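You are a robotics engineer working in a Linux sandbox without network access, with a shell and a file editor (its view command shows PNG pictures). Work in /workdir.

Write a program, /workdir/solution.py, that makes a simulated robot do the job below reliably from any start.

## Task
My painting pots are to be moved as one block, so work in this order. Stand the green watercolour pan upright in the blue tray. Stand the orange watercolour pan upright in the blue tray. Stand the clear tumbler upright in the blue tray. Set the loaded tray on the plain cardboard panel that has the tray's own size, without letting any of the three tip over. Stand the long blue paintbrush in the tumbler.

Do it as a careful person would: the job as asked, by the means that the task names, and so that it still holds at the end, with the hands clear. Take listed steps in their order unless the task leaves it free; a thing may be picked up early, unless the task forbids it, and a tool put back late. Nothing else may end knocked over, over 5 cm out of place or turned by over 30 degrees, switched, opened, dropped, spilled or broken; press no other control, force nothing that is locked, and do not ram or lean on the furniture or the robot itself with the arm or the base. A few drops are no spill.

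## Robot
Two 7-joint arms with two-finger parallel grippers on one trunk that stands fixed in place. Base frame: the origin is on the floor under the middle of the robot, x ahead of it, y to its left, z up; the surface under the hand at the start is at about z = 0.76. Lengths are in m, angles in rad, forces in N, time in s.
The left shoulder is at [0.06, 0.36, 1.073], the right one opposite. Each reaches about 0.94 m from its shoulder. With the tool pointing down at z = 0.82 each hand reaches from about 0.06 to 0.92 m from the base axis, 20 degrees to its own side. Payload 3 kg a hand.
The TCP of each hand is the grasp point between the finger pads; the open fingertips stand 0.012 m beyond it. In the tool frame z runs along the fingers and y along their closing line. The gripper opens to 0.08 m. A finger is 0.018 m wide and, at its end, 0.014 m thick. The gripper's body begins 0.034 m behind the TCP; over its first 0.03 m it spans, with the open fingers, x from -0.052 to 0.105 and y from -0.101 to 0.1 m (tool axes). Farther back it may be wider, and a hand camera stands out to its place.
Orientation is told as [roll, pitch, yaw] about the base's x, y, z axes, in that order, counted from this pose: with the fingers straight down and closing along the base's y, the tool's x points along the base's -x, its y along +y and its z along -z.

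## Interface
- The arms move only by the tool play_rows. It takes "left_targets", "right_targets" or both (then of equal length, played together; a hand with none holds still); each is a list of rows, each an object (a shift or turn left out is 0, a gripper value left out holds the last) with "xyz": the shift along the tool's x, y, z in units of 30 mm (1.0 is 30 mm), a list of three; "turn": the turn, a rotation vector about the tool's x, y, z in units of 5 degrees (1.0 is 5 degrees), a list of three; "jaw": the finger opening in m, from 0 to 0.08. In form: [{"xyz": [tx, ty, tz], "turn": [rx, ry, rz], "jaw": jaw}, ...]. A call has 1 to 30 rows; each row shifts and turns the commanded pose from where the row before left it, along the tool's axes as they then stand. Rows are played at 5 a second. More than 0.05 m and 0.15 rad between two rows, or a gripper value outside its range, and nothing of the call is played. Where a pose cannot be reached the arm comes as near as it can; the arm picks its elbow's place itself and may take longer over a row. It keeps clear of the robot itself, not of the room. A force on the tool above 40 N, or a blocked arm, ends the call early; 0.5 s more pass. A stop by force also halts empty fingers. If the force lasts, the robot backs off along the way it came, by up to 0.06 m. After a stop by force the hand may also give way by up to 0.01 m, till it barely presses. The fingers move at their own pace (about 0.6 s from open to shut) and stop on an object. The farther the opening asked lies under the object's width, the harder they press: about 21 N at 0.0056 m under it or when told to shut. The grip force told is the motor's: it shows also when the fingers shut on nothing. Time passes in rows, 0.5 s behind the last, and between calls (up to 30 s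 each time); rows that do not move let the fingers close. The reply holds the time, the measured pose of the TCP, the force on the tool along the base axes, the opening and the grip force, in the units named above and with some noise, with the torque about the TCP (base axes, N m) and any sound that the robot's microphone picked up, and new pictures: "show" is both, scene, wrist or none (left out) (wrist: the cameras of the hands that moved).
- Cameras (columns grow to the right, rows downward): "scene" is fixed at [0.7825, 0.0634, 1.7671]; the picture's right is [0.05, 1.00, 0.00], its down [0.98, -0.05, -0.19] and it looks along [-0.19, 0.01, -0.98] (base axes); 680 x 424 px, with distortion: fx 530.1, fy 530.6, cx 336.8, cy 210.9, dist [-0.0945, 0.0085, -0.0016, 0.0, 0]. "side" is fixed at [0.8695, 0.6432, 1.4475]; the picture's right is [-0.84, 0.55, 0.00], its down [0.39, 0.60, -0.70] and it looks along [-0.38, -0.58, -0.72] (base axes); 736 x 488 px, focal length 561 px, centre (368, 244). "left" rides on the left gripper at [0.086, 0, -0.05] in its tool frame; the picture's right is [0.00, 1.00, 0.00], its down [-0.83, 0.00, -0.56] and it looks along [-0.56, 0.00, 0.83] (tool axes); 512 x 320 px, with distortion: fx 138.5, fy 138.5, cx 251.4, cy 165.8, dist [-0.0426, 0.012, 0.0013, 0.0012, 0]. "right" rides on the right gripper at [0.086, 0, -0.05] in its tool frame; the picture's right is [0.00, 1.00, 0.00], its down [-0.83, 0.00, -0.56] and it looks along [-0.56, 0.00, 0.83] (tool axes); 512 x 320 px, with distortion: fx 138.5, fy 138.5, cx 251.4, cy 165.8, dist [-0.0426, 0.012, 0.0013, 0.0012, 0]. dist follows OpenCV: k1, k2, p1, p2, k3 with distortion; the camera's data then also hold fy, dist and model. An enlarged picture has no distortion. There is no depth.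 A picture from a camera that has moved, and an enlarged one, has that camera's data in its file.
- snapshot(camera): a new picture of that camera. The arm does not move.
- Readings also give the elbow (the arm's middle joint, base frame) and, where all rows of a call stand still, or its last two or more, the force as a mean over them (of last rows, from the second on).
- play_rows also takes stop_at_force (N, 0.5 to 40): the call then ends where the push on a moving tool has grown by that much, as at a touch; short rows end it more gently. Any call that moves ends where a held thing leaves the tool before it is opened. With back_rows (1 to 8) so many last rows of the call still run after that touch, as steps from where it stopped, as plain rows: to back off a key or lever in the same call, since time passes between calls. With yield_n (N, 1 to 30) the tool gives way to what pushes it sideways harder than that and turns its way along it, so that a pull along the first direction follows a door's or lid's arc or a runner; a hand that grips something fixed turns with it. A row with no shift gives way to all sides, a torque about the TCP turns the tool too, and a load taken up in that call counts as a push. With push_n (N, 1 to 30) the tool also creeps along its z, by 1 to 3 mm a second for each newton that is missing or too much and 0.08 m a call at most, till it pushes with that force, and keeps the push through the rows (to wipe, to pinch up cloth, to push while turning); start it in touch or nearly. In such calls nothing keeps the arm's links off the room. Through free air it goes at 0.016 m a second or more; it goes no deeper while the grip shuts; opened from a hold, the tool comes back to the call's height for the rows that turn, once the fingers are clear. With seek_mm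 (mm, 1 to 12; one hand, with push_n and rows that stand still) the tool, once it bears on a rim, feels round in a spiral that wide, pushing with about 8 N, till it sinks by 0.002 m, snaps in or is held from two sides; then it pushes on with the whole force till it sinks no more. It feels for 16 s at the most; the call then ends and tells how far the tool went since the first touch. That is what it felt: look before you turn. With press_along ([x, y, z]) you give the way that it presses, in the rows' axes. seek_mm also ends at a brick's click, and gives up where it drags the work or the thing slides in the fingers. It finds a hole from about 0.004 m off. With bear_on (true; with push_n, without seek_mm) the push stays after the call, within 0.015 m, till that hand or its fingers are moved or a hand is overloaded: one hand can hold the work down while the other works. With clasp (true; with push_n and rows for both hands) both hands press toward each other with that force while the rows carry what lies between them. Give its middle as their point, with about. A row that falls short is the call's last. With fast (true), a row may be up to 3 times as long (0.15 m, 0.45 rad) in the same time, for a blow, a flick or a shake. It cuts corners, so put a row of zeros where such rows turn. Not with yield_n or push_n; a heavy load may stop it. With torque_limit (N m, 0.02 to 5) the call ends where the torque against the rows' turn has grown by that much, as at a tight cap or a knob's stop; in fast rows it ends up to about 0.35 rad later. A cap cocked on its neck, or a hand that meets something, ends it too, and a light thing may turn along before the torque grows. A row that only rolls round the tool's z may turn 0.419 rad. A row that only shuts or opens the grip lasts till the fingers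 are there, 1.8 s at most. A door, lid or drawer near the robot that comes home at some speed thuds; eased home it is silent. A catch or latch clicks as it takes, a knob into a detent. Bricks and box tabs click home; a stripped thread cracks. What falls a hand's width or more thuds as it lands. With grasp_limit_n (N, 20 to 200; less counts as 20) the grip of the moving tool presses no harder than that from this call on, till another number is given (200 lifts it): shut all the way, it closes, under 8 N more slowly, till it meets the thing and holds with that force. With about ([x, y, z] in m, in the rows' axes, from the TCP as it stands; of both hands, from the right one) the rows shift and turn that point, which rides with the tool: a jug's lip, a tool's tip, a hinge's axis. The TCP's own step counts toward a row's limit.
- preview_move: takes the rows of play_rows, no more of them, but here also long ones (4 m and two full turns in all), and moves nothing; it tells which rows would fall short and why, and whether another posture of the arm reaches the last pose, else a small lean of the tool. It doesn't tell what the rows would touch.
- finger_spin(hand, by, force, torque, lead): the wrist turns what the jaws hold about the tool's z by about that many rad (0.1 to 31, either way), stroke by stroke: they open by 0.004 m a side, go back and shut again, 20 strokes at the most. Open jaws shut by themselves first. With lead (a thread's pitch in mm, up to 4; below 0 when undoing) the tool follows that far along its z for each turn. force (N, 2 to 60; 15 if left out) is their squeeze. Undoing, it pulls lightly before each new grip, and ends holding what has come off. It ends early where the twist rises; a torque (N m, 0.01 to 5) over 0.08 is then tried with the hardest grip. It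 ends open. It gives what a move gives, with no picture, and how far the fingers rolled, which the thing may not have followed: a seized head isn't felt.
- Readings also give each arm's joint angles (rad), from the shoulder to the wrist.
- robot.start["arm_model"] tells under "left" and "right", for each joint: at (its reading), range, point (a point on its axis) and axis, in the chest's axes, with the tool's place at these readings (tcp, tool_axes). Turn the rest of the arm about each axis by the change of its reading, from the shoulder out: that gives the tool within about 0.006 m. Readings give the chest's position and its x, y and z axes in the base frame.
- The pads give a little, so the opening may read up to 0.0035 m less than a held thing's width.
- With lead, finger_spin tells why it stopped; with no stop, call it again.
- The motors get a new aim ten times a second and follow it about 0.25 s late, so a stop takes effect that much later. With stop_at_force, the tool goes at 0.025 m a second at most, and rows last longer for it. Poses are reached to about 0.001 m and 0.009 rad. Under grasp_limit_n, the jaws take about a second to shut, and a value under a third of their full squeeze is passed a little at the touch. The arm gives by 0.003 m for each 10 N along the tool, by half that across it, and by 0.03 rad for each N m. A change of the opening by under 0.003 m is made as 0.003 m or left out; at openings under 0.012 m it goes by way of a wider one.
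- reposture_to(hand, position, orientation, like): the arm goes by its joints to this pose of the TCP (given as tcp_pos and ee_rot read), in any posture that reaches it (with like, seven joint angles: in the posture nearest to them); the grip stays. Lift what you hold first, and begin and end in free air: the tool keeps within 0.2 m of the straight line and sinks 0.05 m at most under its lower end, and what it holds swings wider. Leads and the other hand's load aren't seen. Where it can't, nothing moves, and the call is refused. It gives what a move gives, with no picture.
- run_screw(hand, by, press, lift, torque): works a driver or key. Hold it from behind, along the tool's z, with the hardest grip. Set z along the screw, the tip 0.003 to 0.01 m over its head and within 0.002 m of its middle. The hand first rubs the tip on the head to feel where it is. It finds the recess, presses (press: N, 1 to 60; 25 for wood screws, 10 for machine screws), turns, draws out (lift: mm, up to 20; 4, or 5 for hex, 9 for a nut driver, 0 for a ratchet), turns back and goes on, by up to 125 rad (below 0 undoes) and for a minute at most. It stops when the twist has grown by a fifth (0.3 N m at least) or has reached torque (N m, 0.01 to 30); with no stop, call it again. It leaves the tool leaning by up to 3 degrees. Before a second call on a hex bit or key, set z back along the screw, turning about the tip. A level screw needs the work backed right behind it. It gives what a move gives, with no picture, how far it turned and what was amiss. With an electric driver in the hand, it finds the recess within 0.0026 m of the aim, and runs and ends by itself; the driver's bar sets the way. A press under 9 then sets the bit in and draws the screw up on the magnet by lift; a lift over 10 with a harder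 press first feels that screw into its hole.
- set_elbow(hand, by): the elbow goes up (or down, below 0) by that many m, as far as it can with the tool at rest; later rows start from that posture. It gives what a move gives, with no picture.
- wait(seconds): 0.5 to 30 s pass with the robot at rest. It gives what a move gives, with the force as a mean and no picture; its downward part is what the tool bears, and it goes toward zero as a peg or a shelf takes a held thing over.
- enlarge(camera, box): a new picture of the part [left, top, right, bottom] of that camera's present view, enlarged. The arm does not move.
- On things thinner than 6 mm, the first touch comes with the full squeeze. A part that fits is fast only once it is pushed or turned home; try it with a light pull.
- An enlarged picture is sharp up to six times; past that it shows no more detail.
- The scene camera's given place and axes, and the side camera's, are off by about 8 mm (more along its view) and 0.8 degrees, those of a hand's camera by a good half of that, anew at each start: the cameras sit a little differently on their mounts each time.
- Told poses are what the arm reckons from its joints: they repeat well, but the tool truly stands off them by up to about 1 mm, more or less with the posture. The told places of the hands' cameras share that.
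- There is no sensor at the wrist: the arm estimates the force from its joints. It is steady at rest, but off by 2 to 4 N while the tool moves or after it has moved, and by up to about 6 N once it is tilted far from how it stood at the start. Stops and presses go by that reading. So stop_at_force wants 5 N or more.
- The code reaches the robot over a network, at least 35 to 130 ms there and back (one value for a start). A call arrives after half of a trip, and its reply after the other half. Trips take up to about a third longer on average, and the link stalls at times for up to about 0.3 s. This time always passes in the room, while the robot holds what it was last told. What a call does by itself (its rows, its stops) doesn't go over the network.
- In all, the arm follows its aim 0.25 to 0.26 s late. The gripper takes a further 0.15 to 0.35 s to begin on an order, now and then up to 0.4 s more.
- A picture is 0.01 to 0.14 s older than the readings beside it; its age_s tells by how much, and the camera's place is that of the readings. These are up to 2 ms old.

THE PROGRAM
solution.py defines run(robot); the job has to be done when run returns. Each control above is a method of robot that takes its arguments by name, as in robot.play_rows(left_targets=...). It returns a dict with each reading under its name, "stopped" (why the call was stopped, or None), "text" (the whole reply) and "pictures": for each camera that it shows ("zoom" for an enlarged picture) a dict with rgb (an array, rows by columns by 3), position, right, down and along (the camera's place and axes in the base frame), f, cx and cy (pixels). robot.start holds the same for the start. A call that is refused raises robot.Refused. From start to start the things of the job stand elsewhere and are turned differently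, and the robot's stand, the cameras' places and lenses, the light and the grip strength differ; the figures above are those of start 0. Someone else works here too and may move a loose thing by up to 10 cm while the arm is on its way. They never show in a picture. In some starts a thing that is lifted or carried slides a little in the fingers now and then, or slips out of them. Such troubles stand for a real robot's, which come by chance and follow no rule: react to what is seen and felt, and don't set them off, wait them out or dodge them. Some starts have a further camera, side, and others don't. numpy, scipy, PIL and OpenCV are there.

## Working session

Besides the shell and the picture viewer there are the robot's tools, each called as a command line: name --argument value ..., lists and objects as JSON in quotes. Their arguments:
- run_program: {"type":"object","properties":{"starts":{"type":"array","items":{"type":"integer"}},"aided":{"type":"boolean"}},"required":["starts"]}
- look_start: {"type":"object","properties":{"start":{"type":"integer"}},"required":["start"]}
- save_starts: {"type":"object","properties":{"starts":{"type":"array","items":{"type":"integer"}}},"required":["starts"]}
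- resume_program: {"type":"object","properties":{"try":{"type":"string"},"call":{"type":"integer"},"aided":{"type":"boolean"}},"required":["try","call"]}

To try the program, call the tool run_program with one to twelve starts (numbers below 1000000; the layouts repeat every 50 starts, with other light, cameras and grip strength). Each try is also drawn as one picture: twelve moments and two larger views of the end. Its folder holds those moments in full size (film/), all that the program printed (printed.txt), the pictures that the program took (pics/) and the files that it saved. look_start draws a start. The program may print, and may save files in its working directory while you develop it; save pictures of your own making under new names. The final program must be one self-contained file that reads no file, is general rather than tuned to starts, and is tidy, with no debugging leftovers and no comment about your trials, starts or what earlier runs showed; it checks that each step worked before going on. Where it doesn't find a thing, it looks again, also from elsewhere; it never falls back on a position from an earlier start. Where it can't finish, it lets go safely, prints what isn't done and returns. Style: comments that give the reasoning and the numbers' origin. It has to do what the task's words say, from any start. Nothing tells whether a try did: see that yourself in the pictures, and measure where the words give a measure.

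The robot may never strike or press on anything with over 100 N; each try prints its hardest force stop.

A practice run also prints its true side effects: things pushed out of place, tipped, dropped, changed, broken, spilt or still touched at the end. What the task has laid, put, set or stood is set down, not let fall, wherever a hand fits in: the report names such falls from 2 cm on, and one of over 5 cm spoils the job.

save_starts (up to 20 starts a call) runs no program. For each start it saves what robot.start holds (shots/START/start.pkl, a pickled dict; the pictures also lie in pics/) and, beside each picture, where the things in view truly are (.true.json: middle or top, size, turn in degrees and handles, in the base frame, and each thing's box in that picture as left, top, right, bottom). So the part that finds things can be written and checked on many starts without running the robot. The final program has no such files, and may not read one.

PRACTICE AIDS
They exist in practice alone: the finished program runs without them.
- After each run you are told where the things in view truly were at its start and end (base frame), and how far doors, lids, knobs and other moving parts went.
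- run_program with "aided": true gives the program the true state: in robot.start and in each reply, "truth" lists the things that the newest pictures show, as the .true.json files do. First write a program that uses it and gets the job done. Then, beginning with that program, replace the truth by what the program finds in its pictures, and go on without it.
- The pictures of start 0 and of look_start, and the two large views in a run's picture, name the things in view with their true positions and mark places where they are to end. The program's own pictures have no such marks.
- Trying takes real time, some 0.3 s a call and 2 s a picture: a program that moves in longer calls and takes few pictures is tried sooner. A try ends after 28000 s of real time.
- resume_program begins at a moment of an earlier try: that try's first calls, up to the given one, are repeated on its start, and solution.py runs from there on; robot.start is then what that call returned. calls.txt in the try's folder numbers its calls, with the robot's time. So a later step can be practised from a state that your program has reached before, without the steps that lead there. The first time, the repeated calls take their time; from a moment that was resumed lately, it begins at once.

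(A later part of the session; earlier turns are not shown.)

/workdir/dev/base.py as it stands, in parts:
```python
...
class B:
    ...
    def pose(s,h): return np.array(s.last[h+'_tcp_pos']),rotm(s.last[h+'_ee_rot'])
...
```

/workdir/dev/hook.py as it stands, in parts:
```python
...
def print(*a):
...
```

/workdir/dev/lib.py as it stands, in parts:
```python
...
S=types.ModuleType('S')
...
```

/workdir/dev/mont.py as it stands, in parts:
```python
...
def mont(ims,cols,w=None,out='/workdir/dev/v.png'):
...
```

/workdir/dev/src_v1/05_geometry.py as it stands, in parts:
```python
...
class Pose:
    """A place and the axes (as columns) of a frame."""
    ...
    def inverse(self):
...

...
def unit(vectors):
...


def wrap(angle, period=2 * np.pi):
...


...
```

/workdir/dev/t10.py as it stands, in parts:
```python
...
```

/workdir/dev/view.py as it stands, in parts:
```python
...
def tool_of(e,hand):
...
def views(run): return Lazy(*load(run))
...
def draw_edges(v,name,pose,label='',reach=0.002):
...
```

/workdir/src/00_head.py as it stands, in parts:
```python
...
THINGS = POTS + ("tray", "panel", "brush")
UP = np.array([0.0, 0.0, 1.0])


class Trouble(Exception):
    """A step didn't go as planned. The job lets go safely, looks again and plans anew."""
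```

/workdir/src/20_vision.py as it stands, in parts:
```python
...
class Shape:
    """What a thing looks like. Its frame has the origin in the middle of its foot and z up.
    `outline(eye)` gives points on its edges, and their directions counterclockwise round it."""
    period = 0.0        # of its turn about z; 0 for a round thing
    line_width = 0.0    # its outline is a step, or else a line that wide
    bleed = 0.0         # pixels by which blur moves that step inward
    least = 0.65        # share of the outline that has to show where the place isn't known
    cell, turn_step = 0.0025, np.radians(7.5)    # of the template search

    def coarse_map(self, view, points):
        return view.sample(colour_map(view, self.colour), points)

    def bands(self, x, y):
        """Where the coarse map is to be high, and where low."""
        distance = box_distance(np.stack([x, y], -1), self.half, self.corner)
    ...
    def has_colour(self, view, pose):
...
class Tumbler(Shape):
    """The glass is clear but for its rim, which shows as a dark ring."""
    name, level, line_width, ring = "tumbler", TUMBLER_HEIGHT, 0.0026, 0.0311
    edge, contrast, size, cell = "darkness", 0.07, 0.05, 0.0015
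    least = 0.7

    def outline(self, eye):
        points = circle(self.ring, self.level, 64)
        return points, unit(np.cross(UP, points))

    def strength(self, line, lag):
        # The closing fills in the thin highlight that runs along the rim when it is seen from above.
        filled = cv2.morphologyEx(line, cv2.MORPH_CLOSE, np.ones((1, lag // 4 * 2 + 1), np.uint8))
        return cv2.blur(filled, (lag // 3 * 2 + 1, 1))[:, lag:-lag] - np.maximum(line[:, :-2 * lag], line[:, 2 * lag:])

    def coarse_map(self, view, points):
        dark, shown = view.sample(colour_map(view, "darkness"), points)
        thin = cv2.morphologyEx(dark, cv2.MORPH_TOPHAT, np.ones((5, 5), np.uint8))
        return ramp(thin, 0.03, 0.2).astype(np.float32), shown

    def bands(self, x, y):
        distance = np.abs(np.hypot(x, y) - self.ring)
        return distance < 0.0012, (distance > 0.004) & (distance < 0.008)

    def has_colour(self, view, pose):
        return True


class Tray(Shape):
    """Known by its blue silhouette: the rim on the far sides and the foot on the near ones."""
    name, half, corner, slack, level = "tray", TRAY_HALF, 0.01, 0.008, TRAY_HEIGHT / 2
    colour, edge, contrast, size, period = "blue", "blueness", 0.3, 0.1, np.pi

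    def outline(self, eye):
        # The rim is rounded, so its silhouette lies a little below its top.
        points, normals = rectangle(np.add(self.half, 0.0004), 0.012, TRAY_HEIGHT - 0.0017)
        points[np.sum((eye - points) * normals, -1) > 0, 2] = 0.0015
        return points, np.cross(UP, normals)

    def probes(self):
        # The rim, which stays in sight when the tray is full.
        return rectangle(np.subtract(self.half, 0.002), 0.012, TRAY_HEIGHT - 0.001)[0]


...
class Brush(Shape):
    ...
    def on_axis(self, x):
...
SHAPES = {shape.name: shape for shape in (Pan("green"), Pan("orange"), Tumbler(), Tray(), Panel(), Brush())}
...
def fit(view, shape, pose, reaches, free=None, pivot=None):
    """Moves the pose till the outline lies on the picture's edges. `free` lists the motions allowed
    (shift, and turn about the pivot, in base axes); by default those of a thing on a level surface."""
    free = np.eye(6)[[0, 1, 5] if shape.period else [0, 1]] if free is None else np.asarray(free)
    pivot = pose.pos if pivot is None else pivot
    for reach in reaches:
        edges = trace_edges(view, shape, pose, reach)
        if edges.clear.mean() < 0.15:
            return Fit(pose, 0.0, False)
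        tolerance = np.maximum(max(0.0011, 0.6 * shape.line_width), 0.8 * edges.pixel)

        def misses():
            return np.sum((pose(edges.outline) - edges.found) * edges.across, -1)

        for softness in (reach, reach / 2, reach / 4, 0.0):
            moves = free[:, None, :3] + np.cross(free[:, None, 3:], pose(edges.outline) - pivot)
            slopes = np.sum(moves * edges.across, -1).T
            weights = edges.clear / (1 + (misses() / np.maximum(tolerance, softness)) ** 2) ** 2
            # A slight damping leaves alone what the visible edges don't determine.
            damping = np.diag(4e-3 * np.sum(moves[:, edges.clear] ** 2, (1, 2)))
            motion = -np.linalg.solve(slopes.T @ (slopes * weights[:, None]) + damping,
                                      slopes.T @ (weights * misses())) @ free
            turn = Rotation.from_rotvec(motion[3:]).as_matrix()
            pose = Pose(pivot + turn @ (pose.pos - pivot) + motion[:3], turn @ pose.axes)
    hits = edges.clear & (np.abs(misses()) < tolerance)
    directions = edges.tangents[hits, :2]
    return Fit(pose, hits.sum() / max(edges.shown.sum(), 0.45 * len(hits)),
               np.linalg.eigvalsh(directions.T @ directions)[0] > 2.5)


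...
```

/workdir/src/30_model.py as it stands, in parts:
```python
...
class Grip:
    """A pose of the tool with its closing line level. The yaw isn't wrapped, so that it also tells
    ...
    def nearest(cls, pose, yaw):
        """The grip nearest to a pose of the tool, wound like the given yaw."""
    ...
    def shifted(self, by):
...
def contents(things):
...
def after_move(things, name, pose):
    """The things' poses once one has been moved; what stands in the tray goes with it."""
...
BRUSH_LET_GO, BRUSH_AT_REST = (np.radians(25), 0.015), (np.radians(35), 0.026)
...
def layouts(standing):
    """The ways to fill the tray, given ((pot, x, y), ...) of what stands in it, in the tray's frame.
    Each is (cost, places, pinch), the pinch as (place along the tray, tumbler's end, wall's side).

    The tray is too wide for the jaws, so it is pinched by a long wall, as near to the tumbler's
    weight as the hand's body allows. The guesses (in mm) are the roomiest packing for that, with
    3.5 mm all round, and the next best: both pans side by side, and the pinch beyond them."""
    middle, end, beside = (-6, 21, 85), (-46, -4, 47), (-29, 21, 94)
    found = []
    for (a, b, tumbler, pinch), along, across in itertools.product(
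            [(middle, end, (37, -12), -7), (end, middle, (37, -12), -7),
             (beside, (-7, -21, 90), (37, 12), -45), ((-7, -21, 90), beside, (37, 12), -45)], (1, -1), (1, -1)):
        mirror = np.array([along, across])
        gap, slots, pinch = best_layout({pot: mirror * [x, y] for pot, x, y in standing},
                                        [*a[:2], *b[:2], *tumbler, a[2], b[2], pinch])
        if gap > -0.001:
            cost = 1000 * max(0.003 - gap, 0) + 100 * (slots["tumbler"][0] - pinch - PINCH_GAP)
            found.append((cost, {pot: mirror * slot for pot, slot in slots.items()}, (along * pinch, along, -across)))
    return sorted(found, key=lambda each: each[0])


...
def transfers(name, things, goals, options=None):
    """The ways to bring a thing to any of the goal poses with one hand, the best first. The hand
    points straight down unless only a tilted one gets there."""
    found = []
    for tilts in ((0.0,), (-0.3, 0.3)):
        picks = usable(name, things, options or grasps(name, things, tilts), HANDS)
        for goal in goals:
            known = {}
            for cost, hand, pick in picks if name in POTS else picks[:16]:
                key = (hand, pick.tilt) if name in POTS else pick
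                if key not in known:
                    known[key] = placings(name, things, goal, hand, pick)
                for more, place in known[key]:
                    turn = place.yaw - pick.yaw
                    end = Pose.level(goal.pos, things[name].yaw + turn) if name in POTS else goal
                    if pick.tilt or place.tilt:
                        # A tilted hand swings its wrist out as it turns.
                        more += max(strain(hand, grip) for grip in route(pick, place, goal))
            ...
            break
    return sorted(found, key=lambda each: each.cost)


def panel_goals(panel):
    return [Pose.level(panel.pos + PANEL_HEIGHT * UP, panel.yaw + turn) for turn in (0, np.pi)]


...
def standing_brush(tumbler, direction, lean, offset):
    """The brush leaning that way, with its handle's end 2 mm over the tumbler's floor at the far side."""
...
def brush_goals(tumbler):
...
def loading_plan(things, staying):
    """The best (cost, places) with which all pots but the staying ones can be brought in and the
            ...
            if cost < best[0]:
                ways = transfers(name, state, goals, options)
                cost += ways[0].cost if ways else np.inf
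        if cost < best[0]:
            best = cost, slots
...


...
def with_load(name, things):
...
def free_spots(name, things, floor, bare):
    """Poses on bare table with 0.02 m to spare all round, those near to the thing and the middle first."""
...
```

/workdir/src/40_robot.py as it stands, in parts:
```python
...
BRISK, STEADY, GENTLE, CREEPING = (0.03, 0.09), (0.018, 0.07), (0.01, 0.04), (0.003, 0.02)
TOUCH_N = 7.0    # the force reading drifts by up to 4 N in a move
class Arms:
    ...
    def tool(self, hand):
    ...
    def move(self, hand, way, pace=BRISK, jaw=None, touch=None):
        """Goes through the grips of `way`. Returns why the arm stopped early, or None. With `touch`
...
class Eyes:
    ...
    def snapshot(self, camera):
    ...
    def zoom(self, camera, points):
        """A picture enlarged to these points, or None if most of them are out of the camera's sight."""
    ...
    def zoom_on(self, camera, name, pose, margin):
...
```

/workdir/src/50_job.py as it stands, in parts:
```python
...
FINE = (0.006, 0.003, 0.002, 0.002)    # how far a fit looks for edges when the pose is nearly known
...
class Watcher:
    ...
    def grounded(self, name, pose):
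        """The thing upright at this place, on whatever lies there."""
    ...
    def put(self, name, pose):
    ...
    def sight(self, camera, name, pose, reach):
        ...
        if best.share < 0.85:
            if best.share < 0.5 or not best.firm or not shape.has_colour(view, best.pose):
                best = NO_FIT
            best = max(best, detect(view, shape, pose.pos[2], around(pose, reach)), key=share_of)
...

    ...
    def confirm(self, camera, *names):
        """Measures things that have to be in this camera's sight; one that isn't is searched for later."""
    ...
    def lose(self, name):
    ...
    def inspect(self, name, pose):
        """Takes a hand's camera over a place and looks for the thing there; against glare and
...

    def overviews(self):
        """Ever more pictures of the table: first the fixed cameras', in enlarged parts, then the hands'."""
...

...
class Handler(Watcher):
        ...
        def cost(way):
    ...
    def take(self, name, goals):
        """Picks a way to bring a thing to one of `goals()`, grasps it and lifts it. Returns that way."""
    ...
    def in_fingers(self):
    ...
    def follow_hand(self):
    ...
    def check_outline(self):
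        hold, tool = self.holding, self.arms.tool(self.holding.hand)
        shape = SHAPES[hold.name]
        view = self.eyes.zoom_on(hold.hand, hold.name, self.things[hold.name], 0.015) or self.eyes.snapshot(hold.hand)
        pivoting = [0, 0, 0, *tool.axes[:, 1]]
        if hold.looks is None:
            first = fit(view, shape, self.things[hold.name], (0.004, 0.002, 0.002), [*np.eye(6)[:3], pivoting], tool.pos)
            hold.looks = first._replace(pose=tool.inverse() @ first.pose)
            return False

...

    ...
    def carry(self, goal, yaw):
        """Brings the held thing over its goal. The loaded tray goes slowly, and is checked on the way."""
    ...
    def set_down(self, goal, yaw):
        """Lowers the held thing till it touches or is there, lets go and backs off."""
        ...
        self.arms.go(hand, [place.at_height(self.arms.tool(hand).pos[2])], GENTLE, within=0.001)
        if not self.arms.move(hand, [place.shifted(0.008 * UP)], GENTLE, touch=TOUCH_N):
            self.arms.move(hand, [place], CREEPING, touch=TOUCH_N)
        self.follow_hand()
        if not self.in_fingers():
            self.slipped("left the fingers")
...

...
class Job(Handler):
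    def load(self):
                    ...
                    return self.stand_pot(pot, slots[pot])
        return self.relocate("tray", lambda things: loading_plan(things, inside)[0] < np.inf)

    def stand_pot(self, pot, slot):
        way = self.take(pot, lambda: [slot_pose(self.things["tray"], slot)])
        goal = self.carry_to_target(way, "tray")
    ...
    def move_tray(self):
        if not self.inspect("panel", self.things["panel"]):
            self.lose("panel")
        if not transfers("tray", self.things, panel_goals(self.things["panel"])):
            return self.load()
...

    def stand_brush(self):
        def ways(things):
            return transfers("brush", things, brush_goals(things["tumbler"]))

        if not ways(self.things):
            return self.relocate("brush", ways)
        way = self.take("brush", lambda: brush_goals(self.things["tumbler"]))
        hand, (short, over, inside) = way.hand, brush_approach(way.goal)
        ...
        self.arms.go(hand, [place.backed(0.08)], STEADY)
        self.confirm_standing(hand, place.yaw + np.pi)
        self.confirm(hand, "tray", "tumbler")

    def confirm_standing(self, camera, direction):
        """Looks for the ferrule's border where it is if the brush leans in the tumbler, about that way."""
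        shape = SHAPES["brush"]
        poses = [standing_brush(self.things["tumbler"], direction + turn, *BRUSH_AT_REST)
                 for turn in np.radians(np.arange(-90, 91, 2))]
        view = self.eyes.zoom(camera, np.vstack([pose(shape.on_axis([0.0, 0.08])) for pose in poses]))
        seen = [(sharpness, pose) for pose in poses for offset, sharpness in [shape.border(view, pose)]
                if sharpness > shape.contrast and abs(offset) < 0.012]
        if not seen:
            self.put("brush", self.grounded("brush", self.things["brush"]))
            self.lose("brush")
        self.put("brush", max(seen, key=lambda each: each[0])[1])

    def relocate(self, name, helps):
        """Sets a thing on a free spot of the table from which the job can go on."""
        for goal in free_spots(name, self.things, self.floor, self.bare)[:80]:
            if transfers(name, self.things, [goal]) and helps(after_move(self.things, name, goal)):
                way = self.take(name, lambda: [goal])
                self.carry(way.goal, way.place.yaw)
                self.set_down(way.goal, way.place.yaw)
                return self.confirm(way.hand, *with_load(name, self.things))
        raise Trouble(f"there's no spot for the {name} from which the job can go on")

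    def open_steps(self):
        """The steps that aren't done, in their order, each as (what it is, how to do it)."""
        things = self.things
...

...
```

View /workdir/dev/v.png

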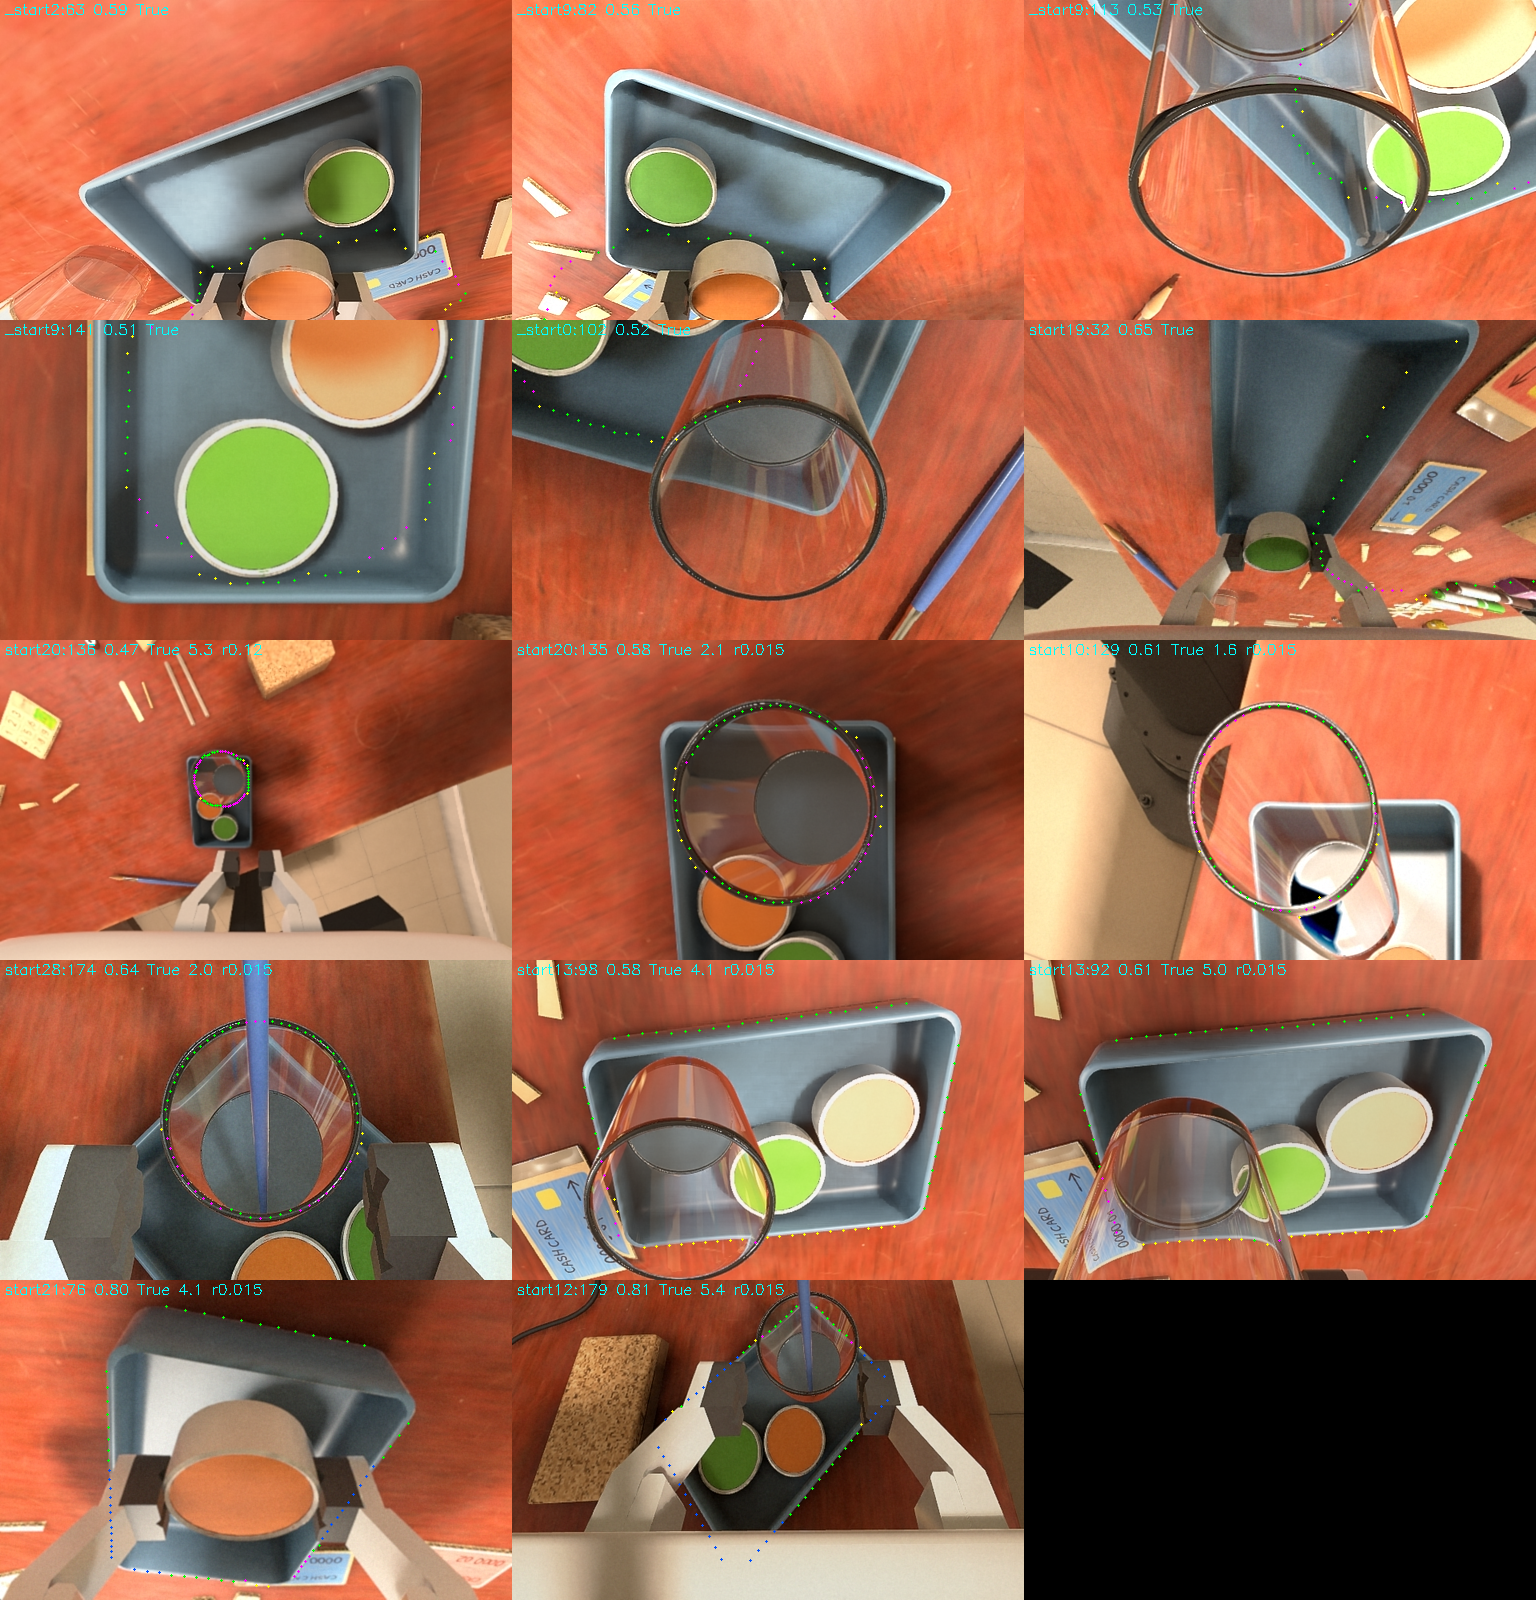

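```bash
cd /workdir && python3 - <<'EOF'
p='src/20_vision.py'; s=open(p).read()
s=s.replace("tolerance = np.maximum(max(0.0011, 0.6 * shape.line_width), 0.8 * edges.pixel)","tolerance = np.maximum(shape.tolerance, 0.8 * edges.pixel)")
s=s.replace("""    least = 0.65        # share""","""    tolerance = 0.0011  # how far from the outline an edge may lie
    least = 0.65        # share""")
s=s.replace("""    edge, contrast, size, cell = "darkness", 0.07, 0.05, 0.0015
    least = 0.7
""","""    edge, contrast, size, cell = "darkness", 0.07, 0.05, 0.0015
    least, tolerance = 0.7, 0.0015
""")
s=s.replace("""    colour, edge, contrast, size, period = "blue", "blueness", 0.3, 0.1, np.pi
""","""    colour, edge, contrast, size, period = "blue", "blueness", 0.3, 0.1, np.pi
    tolerance = 0.0018
""")
open(p,'w').write(s)
EOF
python3 dev/t8.py '01[023]_*' 'tumbler,tray' & cd /workdir; python3 dev/t10.py '01[23]_*' | grep -E "tray|tumb"; wait; cat dev/t9.py
```

```text
tumbler 128 quantiles [0.47 0.7  0.75 0.88 0.98] err [1.1 1.8 2.2 5.3] no colour 0
tray 271 quantiles [0.44 0.8  0.85 0.92 0.97] err [1.7 2.7 3.4 5.4] no colour 0
tumbler 3308 all [0.28 0.45 0.76] with colour [0.28 0.45 0.76] and firm [0.25 0.45 0.76]
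tray 1178 all [0.55 0.72 0.94] with colour [0.54 0.7  0.94] and firm [0.   0.56 0.74]
import sys; sys.path.insert(0,'dev')
from t8 import *
def solve(rows,npar):
    # rows: per picture (A_pose, A_par, b)
    w=[np.ones(len(r[2])) for r in rows]
    for it in range(8):
        H=np.zeros((npar,npar)); g=np.zeros(npar); Ps=[]
        for (A,B,b),ww in zip(rows,w):
            W=ww[:,None]; K=np.linalg.solve(A.T@(A*W)+1e-6*np.eye(A.shape[1]),(A*W).T); Bp=B-A@(K@B); bp=b-A@(K@b); Ps.append((Bp,bp))
            H+=Bp.T@(Bp*W); g+=Bp.T@(ww*bp)
        x=np.linalg.solve(H+1e-3*np.eye(npar),g)
        res=[bp-Bp@x for Bp,bp in Ps]; w=[1/(1+(r/0.8)**2) for r in res]
    return x,np.quantile(np.abs(np.concatenate(res)),[.5,.75,.9]),res
for name in ('tray','tumbler','green pan','panel','brush'):
    sh=S.SHAPES[name]; rows=[]; tags=[]
    for d,n,_,v,e,pose,reach,t in cases(sys.argv[1],[name]):
        if np.linalg.norm(v.pos-t.pos)>0.25: continue
        f,s,_=S.fit(v,sh,t,S.FINE)
        E=S.trace_edges(v,sh,f,0.003); c=E.clear
        if c.sum()<20: continue
        P=f(E.outline); b=np.sum((E.found-P)*E.across,-1)*1000
        N=np.cross(E.tangents,S.UP); dn=np.sum((N@f.axes.T)*E.across,-1); dz=E.across[:,2]
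        A=np.c_[E.across[:,:2],np.cross(P-f.pos,E.across)[:,2]*10]
        top=E.outline[:,2]>0.015; X=np.abs(N[:,0])>0.5
        if name=='tray': B=np.c_[dn*top*X,dn*top*~X,dz*top,dn*~top]
        elif name=='brush': k=np.arange(len(b)); B=np.c_[(k<48)*1.0,(k<48)*E.outline[:,0]*10,dn*(k>=48)*(k<54)]
        else: B=np.c_[dn,dz]
        rows.append((A[c],B[c],b[c])); tags.append(d)
    x,q,res=solve(rows,B.shape[1]); print(name,len(rows),x,q)
    if name in('tray','tumbler'):
        print('  per run',[np.round(solve([r for r,t in zip(rows,tags) if t==d],B.shape[1])[0],1).tolist() for d in sorted(set(tags))])
```

```bash
cd /workdir && python3 - <<'EOF'
p='src/50_job.py'; s=open(p).read()
s=s.replace('''            if best.share < 0.5 or not best.firm or not shape.has_colour(view, best.pose):
''','''            if best.share < (0.5 if best.firm else 0.7) or not shape.has_colour(view, best.pose):
''')
s=s.replace('''        shape = SHAPES[hold.name]
        view = self.eyes.zoom_on(hold.hand, hold.name, self.things[hold.name], 0.015) or self.eyes.snapshot(hold.hand)
''','''        shape = SHAPES[hold.name]
        view = self.eyes.zoom_on(hold.hand, hold.name, self.things[hold.name], 0.015) or self.eyes.snapshot(hold.hand)
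        if unit(view.pos - self.things[hold.name](shape.level * UP))[2] < 0.15:
            return False    # an outline seen edge-on tells nothing
''')
s=s.replace('''        if not self.arms.move(hand, [place.shifted(0.008 * UP)], GENTLE, touch=TOUCH_N):
            self.arms.move(hand, [place], CREEPING, touch=TOUCH_N)
        self.follow_hand()
''','''        # A false stop, by the force reading's drift, in the first part is made up by the second.
        self.arms.move(hand, [place.shifted(0.008 * UP)], GENTLE, touch=TOUCH_N)
        if self.in_fingers():
            self.arms.move(hand, [place], CREEPING, touch=TOUCH_N)
        self.follow_hand()
''')
s=s.replace('''        return self.relocate("tray", lambda things: loading_plan(things, inside)[0] < np.inf)

    def stand_pot(self, pot, slot):
''','''        return self.relocate("tray", lambda things: loading_plan(things, inside)[0])

    def stand_pot(self, pot, slot):
        if not contents(self.things):
            self.examine("tray")
''')
s=s.replace('''        if not self.inspect("panel", self.things["panel"]):
            self.lose("panel")
''','''        self.examine("panel")
''')
s=s.replace('''    def overviews(self):''','''    def examine(self, name):
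        if not self.inspect(name, self.things[name]):
            self.lose(name)

    def overviews(self):''')
s=s.replace('''        def ways(things):
            return transfers("brush", things, brush_goals(things["tumbler"]))

        if not ways(self.things):
            return self.relocate("brush", ways)
''','''        def cost(things):
            return least_cost(transfers("brush", things, brush_goals(things["tumbler"])))

        if cost(self.things) == np.inf:
            return self.relocate("brush", cost)
''')
a=s.index("        self.confirm_standing(hand, place.yaw + np.pi)"); b=s.index("    def open_steps")
s=s[:a]+'''        self.confirm_standing(hand, place.yaw + np.pi)
        self.confirm(hand, "tumbler")

    def confirm_standing(self, camera, direction):
        """Looks for the brush where it is if it leans in the tumbler, about that way."""
        shape, tumbler = SHAPES["brush"], self.things["tumbler"]
        poses = [standing_brush(tumbler, direction + turn, *BRUSH_AT_REST) for turn in np.radians(np.arange(-90, 91, 4))]
        view = self.eyes.zoom(camera, np.vstack([pose(shape.on_axis([-0.05, 0.06])) for pose in poses]))
        best = max((fit(view, shape, pose, FINE[1:], np.eye(6)[[2, 5]], tumbler.pos) for pose in poses), key=share_of)
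        if best.share < 0.45:
            self.put("brush", self.grounded("brush", self.things["brush"]))
            self.lose("brush")
        self.put("brush", best.pose)

    def relocate(self, name, cost_after):
        """Sets a thing on a free spot of the table: of the first few from which the job can go on, the best."""
        totals = ((total, spot) for spot in free_spots(name, self.things, self.floor, self.bare)[:80]
                  if (total := least_cost(transfers(name, self.things, [spot]))) < np.inf
                  and (total := total + cost_after(after_move(self.things, name, spot))) < np.inf)
        _, goal = min(itertools.islice(totals, 8), key=first, default=(np.inf, None))
        if goal is None:
            raise Trouble(f"there's no spot for the {name} from which the job can go on")
        way = self.take(name, lambda: [goal])
        self.carry(way.goal, way.place.yaw)
        self.set_down(way.goal, way.place.yaw)
        self.confirm(way.hand, *with_load(name, self.things))

'''+s[b:]
s=s.replace("key=lambda each: each[0]","key=first")
s=s.replace('''            first = fit(view, shape, self.things[hold.name], (0.004, 0.002, 0.002), [*np.eye(6)[:3], pivoting], tool.pos)
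            hold.looks = first._replace(pose=tool.inverse() @ first.pose)''','''            seen = fit(view, shape, self.things[hold.name], (0.004, 0.002, 0.002), [*np.eye(6)[:3], pivoting], tool.pos)
            hold.looks = seen._replace(pose=tool.inverse() @ seen.pose)''')
open(p,'w').write(s)
p='src/30_model.py'; s=open(p).read()
s=s.replace("key=lambda each: each[0]","key=first").replace("sorted(found, key=lambda each: each.cost)","sorted(found, key=first)")
s=s.replace('''def panel_goals(panel):''','''def least_cost(ways):
    return ways[0].cost if ways else np.inf


def panel_goals(panel):''')
s=s.replace('''                ways = transfers(name, state, goals, options)
                cost += ways[0].cost if ways else np.inf
''','''                cost += least_cost(transfers(name, state, goals, options))
''')
open(p,'w').write(s)
p='src/00_head.py'; s=open(p).read()
s=s.replace('''UP = np.array([0.0, 0.0, 1.0])
''','''UP = np.array([0.0, 0.0, 1.0])
first = operator.itemgetter(0)               # options are ranked by their cost, which comes first
''')
open(p,'w').write(s)
EOF
grep -n "\bfirst\b" src/*.py | grep -v "key=first" | cut -c1-150
cat > dev/t18.py <<'EOF'
import sys,re,time; sys.path.insert(0,'/workdir/dev')
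from view import *
ims=[]
for d in sorted(glob.glob('runs/'+sys.argv[1])):
    m=re.findall(r'\[(\d+)\] t=\S+ confirm_standing',open(d+'/dev.txt').read())
    for k in map(int,m):
        v,e=views(d[5:])[k]; T=S.Pose(*e[5]['things']['tumbler']); shape=S.SHAPES['brush']; tool=tool_of(e,e[1])
        direction=S.Grip.nearest(tool,0).yaw+np.pi
        poses=[S.standing_brush(T,direction+t,*S.BRUSH_AT_REST) for t in np.radians(np.arange(-90,91,4))]
        t0=time.time(); F=[S.fit(v,shape,p,S.FINE[1:],np.eye(6)[[2,5]],T.pos) for p in poses]; b=max(F,key=S.share_of)
        other=max([f.share for f in F if abs(S.wrap(f.pose.yaw-b.pose.yaw))>0.2],default=0)
        tr=e[3]['brush']
        print(d[-7:],k,round(b.share,2),'other',round(other,2),(b.pose(0.005*S.UP)-tr['centre'])*1000,round(np.degrees(S.wrap(b.pose.yaw-direction))),round(time.time()-t0,1))
        ims.append(draw_edges(v,'brush',b.pose))
mont(ims[:6],3,512)
EOF
python3 dev/t18.py '01[23]_*'
```

```text
src/00_head.py:4:The program first finds its cameras' mounting errors from the table's grain. It then repeats one
src/00_head.py:5:cycle: work out from what it has seen which step is the first one not done, plan that step against
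src/00_head.py:38:first = operator.itemgetter(0)               # options are ranked by their cost, which comes first
src/10_camera.py:60:                first, second = (centre - half - eye) / rays, (centre + half - eye) / rays
src/10_camera.py:61:                enter, leave = np.minimum(first, second).max(-1), np.maximum(first, second).min(-1)
src/10_camera.py:93:def match_grain(first, second, reach):
src/10_camera.py:94:    """Grid cells of patches in the first grain map, and of the same patches in the second."""
src/10_camera.py:95:    (grain_a, bare_a), (grain_b, bare_b) = first, second
src/30_model.py:337:    """The ways to bring a thing to any of the goal poses with one hand, the best first. The hand
src/30_model.py:457:    """Poses on bare table with 0.02 m to spare all round, those near to the thing and the middle first."""
src/40_robot.py:58:        for first in range(0, len(rows), 30):
src/40_robot.py:59:            stopped = self.call("play_rows", **{hand + "_targets": rows[first:first + 30]}, **guard)["stopped"]
src/40_robot.py:99:        self.first = {camera: self.view(camera, picture) for camera, picture in pictures.items()}
src/40_robot.py:116:        whole = self.first[camera]
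src/50_job.py:57:        views = list(self.eyes.first.values())
src/50_job.py:184:        """Ever more pictures of the table: first the fixed cameras', in enlarged parts, then the hands'."""
src/50_job.py:211:        self.looks = None    # how the hand's camera saw it at first; only changes from that count
src/50_job.py:376:        # A false stop, by the force reading's drift, in the first part is made up by the second.
src/50_job.py:502:        """Sets a thing on a free spot of the table: of the first few from which the job can go on, the best."""
start12 178 0.89 other 0.0 [0.3  1.42 0.9 ] 5 0.1
start13 150 0.75 other 0.0 [0.85 0.72 0.8 ] -3 0.1
_start2 142 0.69 other 0.17 [ 0.46 -1.05  1.8 ] 0 0.2
_start9 166 0.72 other 0.18 [ 0.83 -0.08  1.77] -2 0.1
_start0 155 0.95 other 0.0 [-0.13  0.28  0.23] 5 0.1
_start1 133 0.93 other 0.0 [0.57 0.77 1.22] -6 0.1
start18 314 0.67 other 0.25 [-1.39 -0.31  3.1 ] 1 0.2
start19 160 0.67 other 0.0 [-0.73  1.4   0.44] -1 0.1
start20 163 0.75 other 0.23 [-0.23 -0.95  0.78] 1 0.1
start21 163 0.85 other 0.12 [-1.58  0.19  1.  ] 2 0.1
start24 174 0.85 other 0.13 [-1.33  0.63  1.52] -5 0.1
start27 151 0.75 other 0.11 [0.5  0.66 0.8 ] 1 0.2
start28 172 0.89 other 0.11 [ 1.04 -1.7   0.06] 2 0.2
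```

```bash
cd /workdir; wc -l src/*.py dev/hook.py; cat dev/build.sh; cat src/00_head.py src/05_geometry.py src/10_camera.py
```

```text
   44 src/00_head.py
   59 src/05_geometry.py
  163 src/10_camera.py
  325 src/20_vision.py
  472 src/30_model.py
  135 src/40_robot.py
  553 src/50_job.py
   97 dev/hook.py
 1848 total
#!/bin/bash
cd /workdir
cat src/*.py > solution.py
[ "$1" = final ] || cat dev/hook.py >> solution.py
python3 -c "import ast;ast.parse(open('/workdir/solution.py').read())" && wc solution.py
"""Loads two watercolour pans and a tumbler into the tray, sets the tray on its panel and stands
the paintbrush in the tumbler.

The program first finds its cameras' mounting errors from the table's grain. It then repeats one
cycle: work out from what it has seen which step is the first one not done, plan that step against
a model of the arms' reach and the hands' shape, look closely, act, and look again. A thing that
was moved or has slipped is therefore handled like any other: it is found anew and the step redone.
"""
import collections
import functools
import itertools
import operator

import cv2
import numpy as np
from scipy.optimize import least_squares, minimize
from scipy.spatial import cKDTree
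from scipy.spatial.transform import Rotation

# Lengths are in m, angles in rad and forces in N.
HANDS = ("left", "right")
TABLE_Z = 0.76
TRAVEL_Z = 0.90                              # of the TCP: the fingertips pass 35 mm over the tumbler
WORK_AREA = ((0.36, 0.92), (-0.70, 0.70))    # x and y of the table as far as the arms reach
PIXEL_OFFSET = -0.5                          # cx and cy count from a pixel's corner, OpenCV from its middle

# The things' measured sizes.
PAN_RADIUS, PAN_HEIGHT = 0.022, 0.018
TUMBLER_RADIUS, TUMBLER_FOOT_RADIUS, TUMBLER_HEIGHT, TUMBLER_FLOOR = 0.0325, 0.030, 0.085, 0.012
TRAY_HALF, TRAY_HEIGHT, TRAY_FLOOR, TRAY_WALL = (0.075, 0.05), 0.03, 0.004, 0.003
PANEL_HEIGHT = 0.003                         # its length and width are the tray's
BRUSH_HALF, BRUSH_RADIUS = 0.1125, 0.005

PANS = ("green pan", "orange pan")
POTS = PANS + ("tumbler",)                   # in the order of loading
THINGS = POTS + ("tray", "panel", "brush")
UP = np.array([0.0, 0.0, 1.0])
first = operator.itemgetter(0)               # options are ranked by their cost, which comes first


class Trouble(Exception):
    """A step didn't go as planned. The job lets go safely, looks again and plans anew."""


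# ----------------------------------------------------------------------------------------------
# Geometry
# ----------------------------------------------------------------------------------------------

class Pose:
    """A place and the axes (as columns) of a frame."""

    def __init__(self, pos, axes):
        self.pos = np.array(pos, float)
        self.axes = np.array(axes, float)

    @classmethod
    def level(cls, pos, yaw):
        return cls(pos, about_z(yaw))

    def __call__(self, points):
        return self.pos + np.asarray(points, float) @ self.axes.T

    def __matmul__(self, other):
        return Pose(self(other.pos), self.axes @ other.axes)

    def inverse(self):
        return Pose(-self.pos @ self.axes, self.axes.T)

    def shifted(self, by):
        return Pose(self.pos + by, self.axes)

    @property
    def yaw(self):
        return np.arctan2(self.axes[1, 0], self.axes[0, 0])

    @property
    def tilt(self):
        return np.arccos(np.clip(self.axes[2, 2], -1, 1))


def about_z(angle):
    c, s = np.cos(angle), np.sin(angle)
    return np.array([[c, -s, 0], [s, c, 0], [0, 0, 1]])


def about_y(angle):
    c, s = np.cos(angle), np.sin(angle)
    return np.array([[c, 0, s], [0, 1, 0], [-s, 0, c]])


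def unit(vectors):
    return vectors / np.maximum(np.linalg.norm(vectors, axis=-1, keepdims=True), 1e-12)


def wrap(angle, period=2 * np.pi):
    return (angle + period / 2) % period - period / 2


def box_distance(points, half, corner=0.0):
    """Signed distance of points from a centred box (in 2 or 3 dimensions) with rounded corners."""
    beyond = np.abs(points) - (np.asarray(half) - corner)
    return np.linalg.norm(np.maximum(beyond, 0), axis=-1) + np.minimum(beyond.max(-1), 0) - corner

# ----------------------------------------------------------------------------------------------
# Cameras
# ----------------------------------------------------------------------------------------------

class View:
    """One picture with its camera. `mount` is that camera's mounting error (shift in m, then turn
    in rad, both in the camera's own axes); it is shared by all pictures of the camera. `solids` has
    the pose and the boxes of whatever may stand in the line of sight, by name."""

    def __init__(self, picture, camera, mount, solids):
        self.camera, self.solids = camera, solids
        self.rgb = np.asarray(picture["rgb"], np.float32)
        self.focal = np.array([picture["f"], picture.get("fy", picture["f"])], float)
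        self.centre = np.array([picture["cx"], picture["cy"]], float) + PIXEL_OFFSET
        self.dist = np.array(picture["dist"] if picture.get("dist") is not None else [0.0] * 5, float)
        self.told_pos = np.array(picture["position"], float)
        self.told_axes = np.array([picture["right"], picture["down"], picture["along"]], float)
        self.set_mount(mount)
        self.maps = {}

    def set_mount(self, mount):
        self.pos = self.told_pos + mount[:3] @ self.told_axes
        self.axes = Rotation.from_rotvec(mount[3:]).as_matrix() @ self.told_axes

    def project(self, points):
        """Pixels of base-frame points; far outside the picture for points the camera can't show."""
        local = (np.asarray(points, float) - self.pos) @ self.axes.T
        depth = np.maximum(local[..., 2], 1e-4)
        x, y = local[..., 0] / depth, local[..., 1] / depth
        r2 = x * x + y * y
        # Beyond the picture's corners the distortion polynomial folds back into the picture.
        corner = np.maximum(np.abs(self.centre), np.abs(self.rgb.shape[1::-1] - self.centre))
        outside = (r2 > 1.5 * np.sum((corner / self.focal) ** 2)) | (local[..., 2] < 1e-3)
        k1, k2, p1, p2, k3 = self.dist
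        gain = 1 + r2 * (k1 + r2 * (k2 + r2 * k3))
        bent = np.stack([x * gain + 2 * p1 * x * y + p2 * (r2 + 2 * x * x),
                         y * gain + 2 * p2 * x * y + p1 * (r2 + 2 * y * y)], -1)
        return np.where(outside[..., None], -1e4, self.centre + self.focal * bent)

    def inside(self, pixels, margin=1):
        height, width = self.rgb.shape[:2]
        u, v = pixels[..., 0], pixels[..., 1]
        return (u >= margin) & (u < width - 1 - margin) & (v >= margin) & (v < height - 1 - margin)

    def sample(self, image, points):
        """Values of an image of this view at base-frame points, and which of them it shows."""
        pixels = self.project(points).astype(np.float32)
        flat = pixels.reshape(-1, pixels.shape[-2], 2)
        values = cv2.remap(image, flat[..., 0], flat[..., 1], cv2.INTER_LINEAR,
                           borderMode=cv2.BORDER_REPLICATE)
        return values.reshape(pixels.shape[:-1] + image.shape[2:]), self.inside(pixels)

    def hides(self, points, ignoring):
        """Which points lie behind a solid, other than the one of that name."""
        hidden = np.zeros(points.shape[:-1], bool)
        for name, (pose, boxes) in self.solids.items():
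            eye = pose.inverse()(self.pos)
            rays = pose.inverse()(points) - eye + 1e-12
            for centre, half in boxes if name != ignoring else ():
                first, second = (centre - half - eye) / rays, (centre + half - eye) / rays
                enter, leave = np.minimum(first, second).max(-1), np.maximum(first, second).min(-1)
                hidden |= (0 < enter) & (enter < np.minimum(leave, 1))
        return hidden

    def footprint(self, points):
        """Metres per pixel at these points, across the line of sight."""
        return np.linalg.norm(np.asarray(points) - self.pos, axis=-1) / self.focal[0]


def grid(x_range, y_range, z, step):
    """Points of a level plane; axis 0 runs along x and axis 1 along y."""
    x, y = np.meshgrid(np.arange(*x_range, step), np.arange(*y_range, step), indexing="ij")
    return np.stack([x, y, np.full_like(x, z)], -1)


def grain_map(view, points):
    """The table's grain, seen from straight above, and where the view shows bare table.
    Only bare table is used: whatever lies on it is higher and would bring parallax."""
    rgb, shown = view.sample(view.rgb, points)
    rays = points - view.pos
    shown &= -rays[..., 2] > 0.5 * np.linalg.norm(rays, axis=-1)
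    bare = shown & (view.sample(colour_map(view, "table"), points)[0] > 0.5)
    bare = cv2.erode(bare.astype(np.uint8), np.ones((5, 5), np.uint8)).astype(np.float32)
    light = np.log(rgb.sum(-1) + 20) * bare

    def mean(sigma):
        return cv2.GaussianBlur(light, (0, 0), sigma) / (cv2.GaussianBlur(bare, (0, 0), sigma) + 1e-3)

    # The band pass drops the sensor's noise and the arms' soft shadows.
    return (mean(1.0) - mean(5.0)) * bare, bare


def match_grain(first, second, reach):
    """Grid cells of patches in the first grain map, and of the same patches in the second."""
    (grain_a, bare_a), (grain_b, bare_b) = first, second
    half, edge = 16, 16 + reach
    cover = cv2.blur(bare_a * bare_b, (2 * half + 1, 2 * half + 1))
    found = []
    for i in range(edge, cover.shape[0] - edge, half):
        for j in range(edge, cover.shape[1] - edge, half):
            if cover[i, j] < 0.8:
                continue
            match = cv2.matchTemplate(grain_b[i - edge:i + edge + 1, j - edge:j + edge + 1],
                                      grain_a[i - half:i + half + 1, j - half:j + half + 1],
                                      cv2.TM_CCOEFF_NORMED)
            a, b = np.unravel_index(match.argmax(), match.shape)
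            if match[a, b] > 0.55 and 0 < a < 2 * reach and 0 < b < 2 * reach:
                found.append([i, j, i + a - reach + peak_offset(match[a - 1:a + 2, b]),
                              j + b - reach + peak_offset(match[a, b - 1:b + 2])])
    return np.reshape(found, (-1, 2, 2))


def peak_offset(three):
    """Where the parabola through three neighbouring values has its top."""
    return 0.5 * (three[0] - three[2]) / min(three[0] - 2 * three[1] + three[2], -1e-9)


def calibrate(views, mounts):
    """Finds the cameras' mounting errors: with the right ones, the same bit of grain lands on the
    same spot of the table in every view. The hands' known poses fix the scale and the place.
    Returns how many patches agree to 1.5 mm for each camera."""
    step = 0.0015
    points = grid(*WORK_AREA, TABLE_Z, step)
    cameras = sorted({view.camera for view in views})
    # The stated errors: 8 mm and 0.8 degrees for fixed cameras, a good half for a hand's.
    spread = np.concatenate([np.repeat([0.008, 0.014], 3) * (0.6 if camera in HANDS else 1.0)
                             for camera in cameras])
    errors = np.concatenate([mounts[camera] for camera in cameras])

    def use(values):
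        for view in views:
            view.set_mount(values.reshape(-1, 6)[cameras.index(view.camera)])

    def on_table(view, directions):
        rays = directions @ view.axes
        return view.pos[:2] + rays[:, :2] * (TABLE_Z - view.pos[2]) / rays[:, 2:]

    def gaps(pairs):
        return [on_table(a, to_a) - on_table(b, to_b) for a, to_a, b, to_b in pairs]

    def residuals(values, pairs):
        use(values)
        return np.concatenate([gap.ravel() / 0.001 for gap in gaps(pairs)] + [values / spread])

    pairs = []
    for reach, tolerance in ((28, 3.0), (10, 1.0), (4, 0.6)):
        maps = [grain_map(view, points) for view in views]
        pairs = []
        for (a, map_a), (b, map_b) in itertools.combinations(zip(views, maps), 2):
            if a.camera in HANDS or b.camera in HANDS:
                cells = match_grain(map_a, map_b, reach)
                spots = points[0, 0] + step * np.pad(cells, ((0, 0), (0, 0), (0, 1)))
                pairs.append((a, (spots[:, 0] - a.pos) @ a.axes.T, b, (spots[:, 1] - b.pos) @ b.axes.T))
        errors = least_squares(residuals, errors, args=(pairs,), x_scale=spread, loss="cauchy",
                               f_scale=tolerance, max_nfev=25).x
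        use(errors)
    agreeing = dict.fromkeys(cameras, 0)
    for (a, _, b, _), gap in zip(pairs, gaps(pairs)):
        for camera in {a.camera, b.camera}:
            agreeing[camera] += int(np.sum(np.linalg.norm(gap, axis=1) < 0.0015))
    mounts.update(zip(cameras, errors.reshape(-1, 6)))
    return agreeing
```

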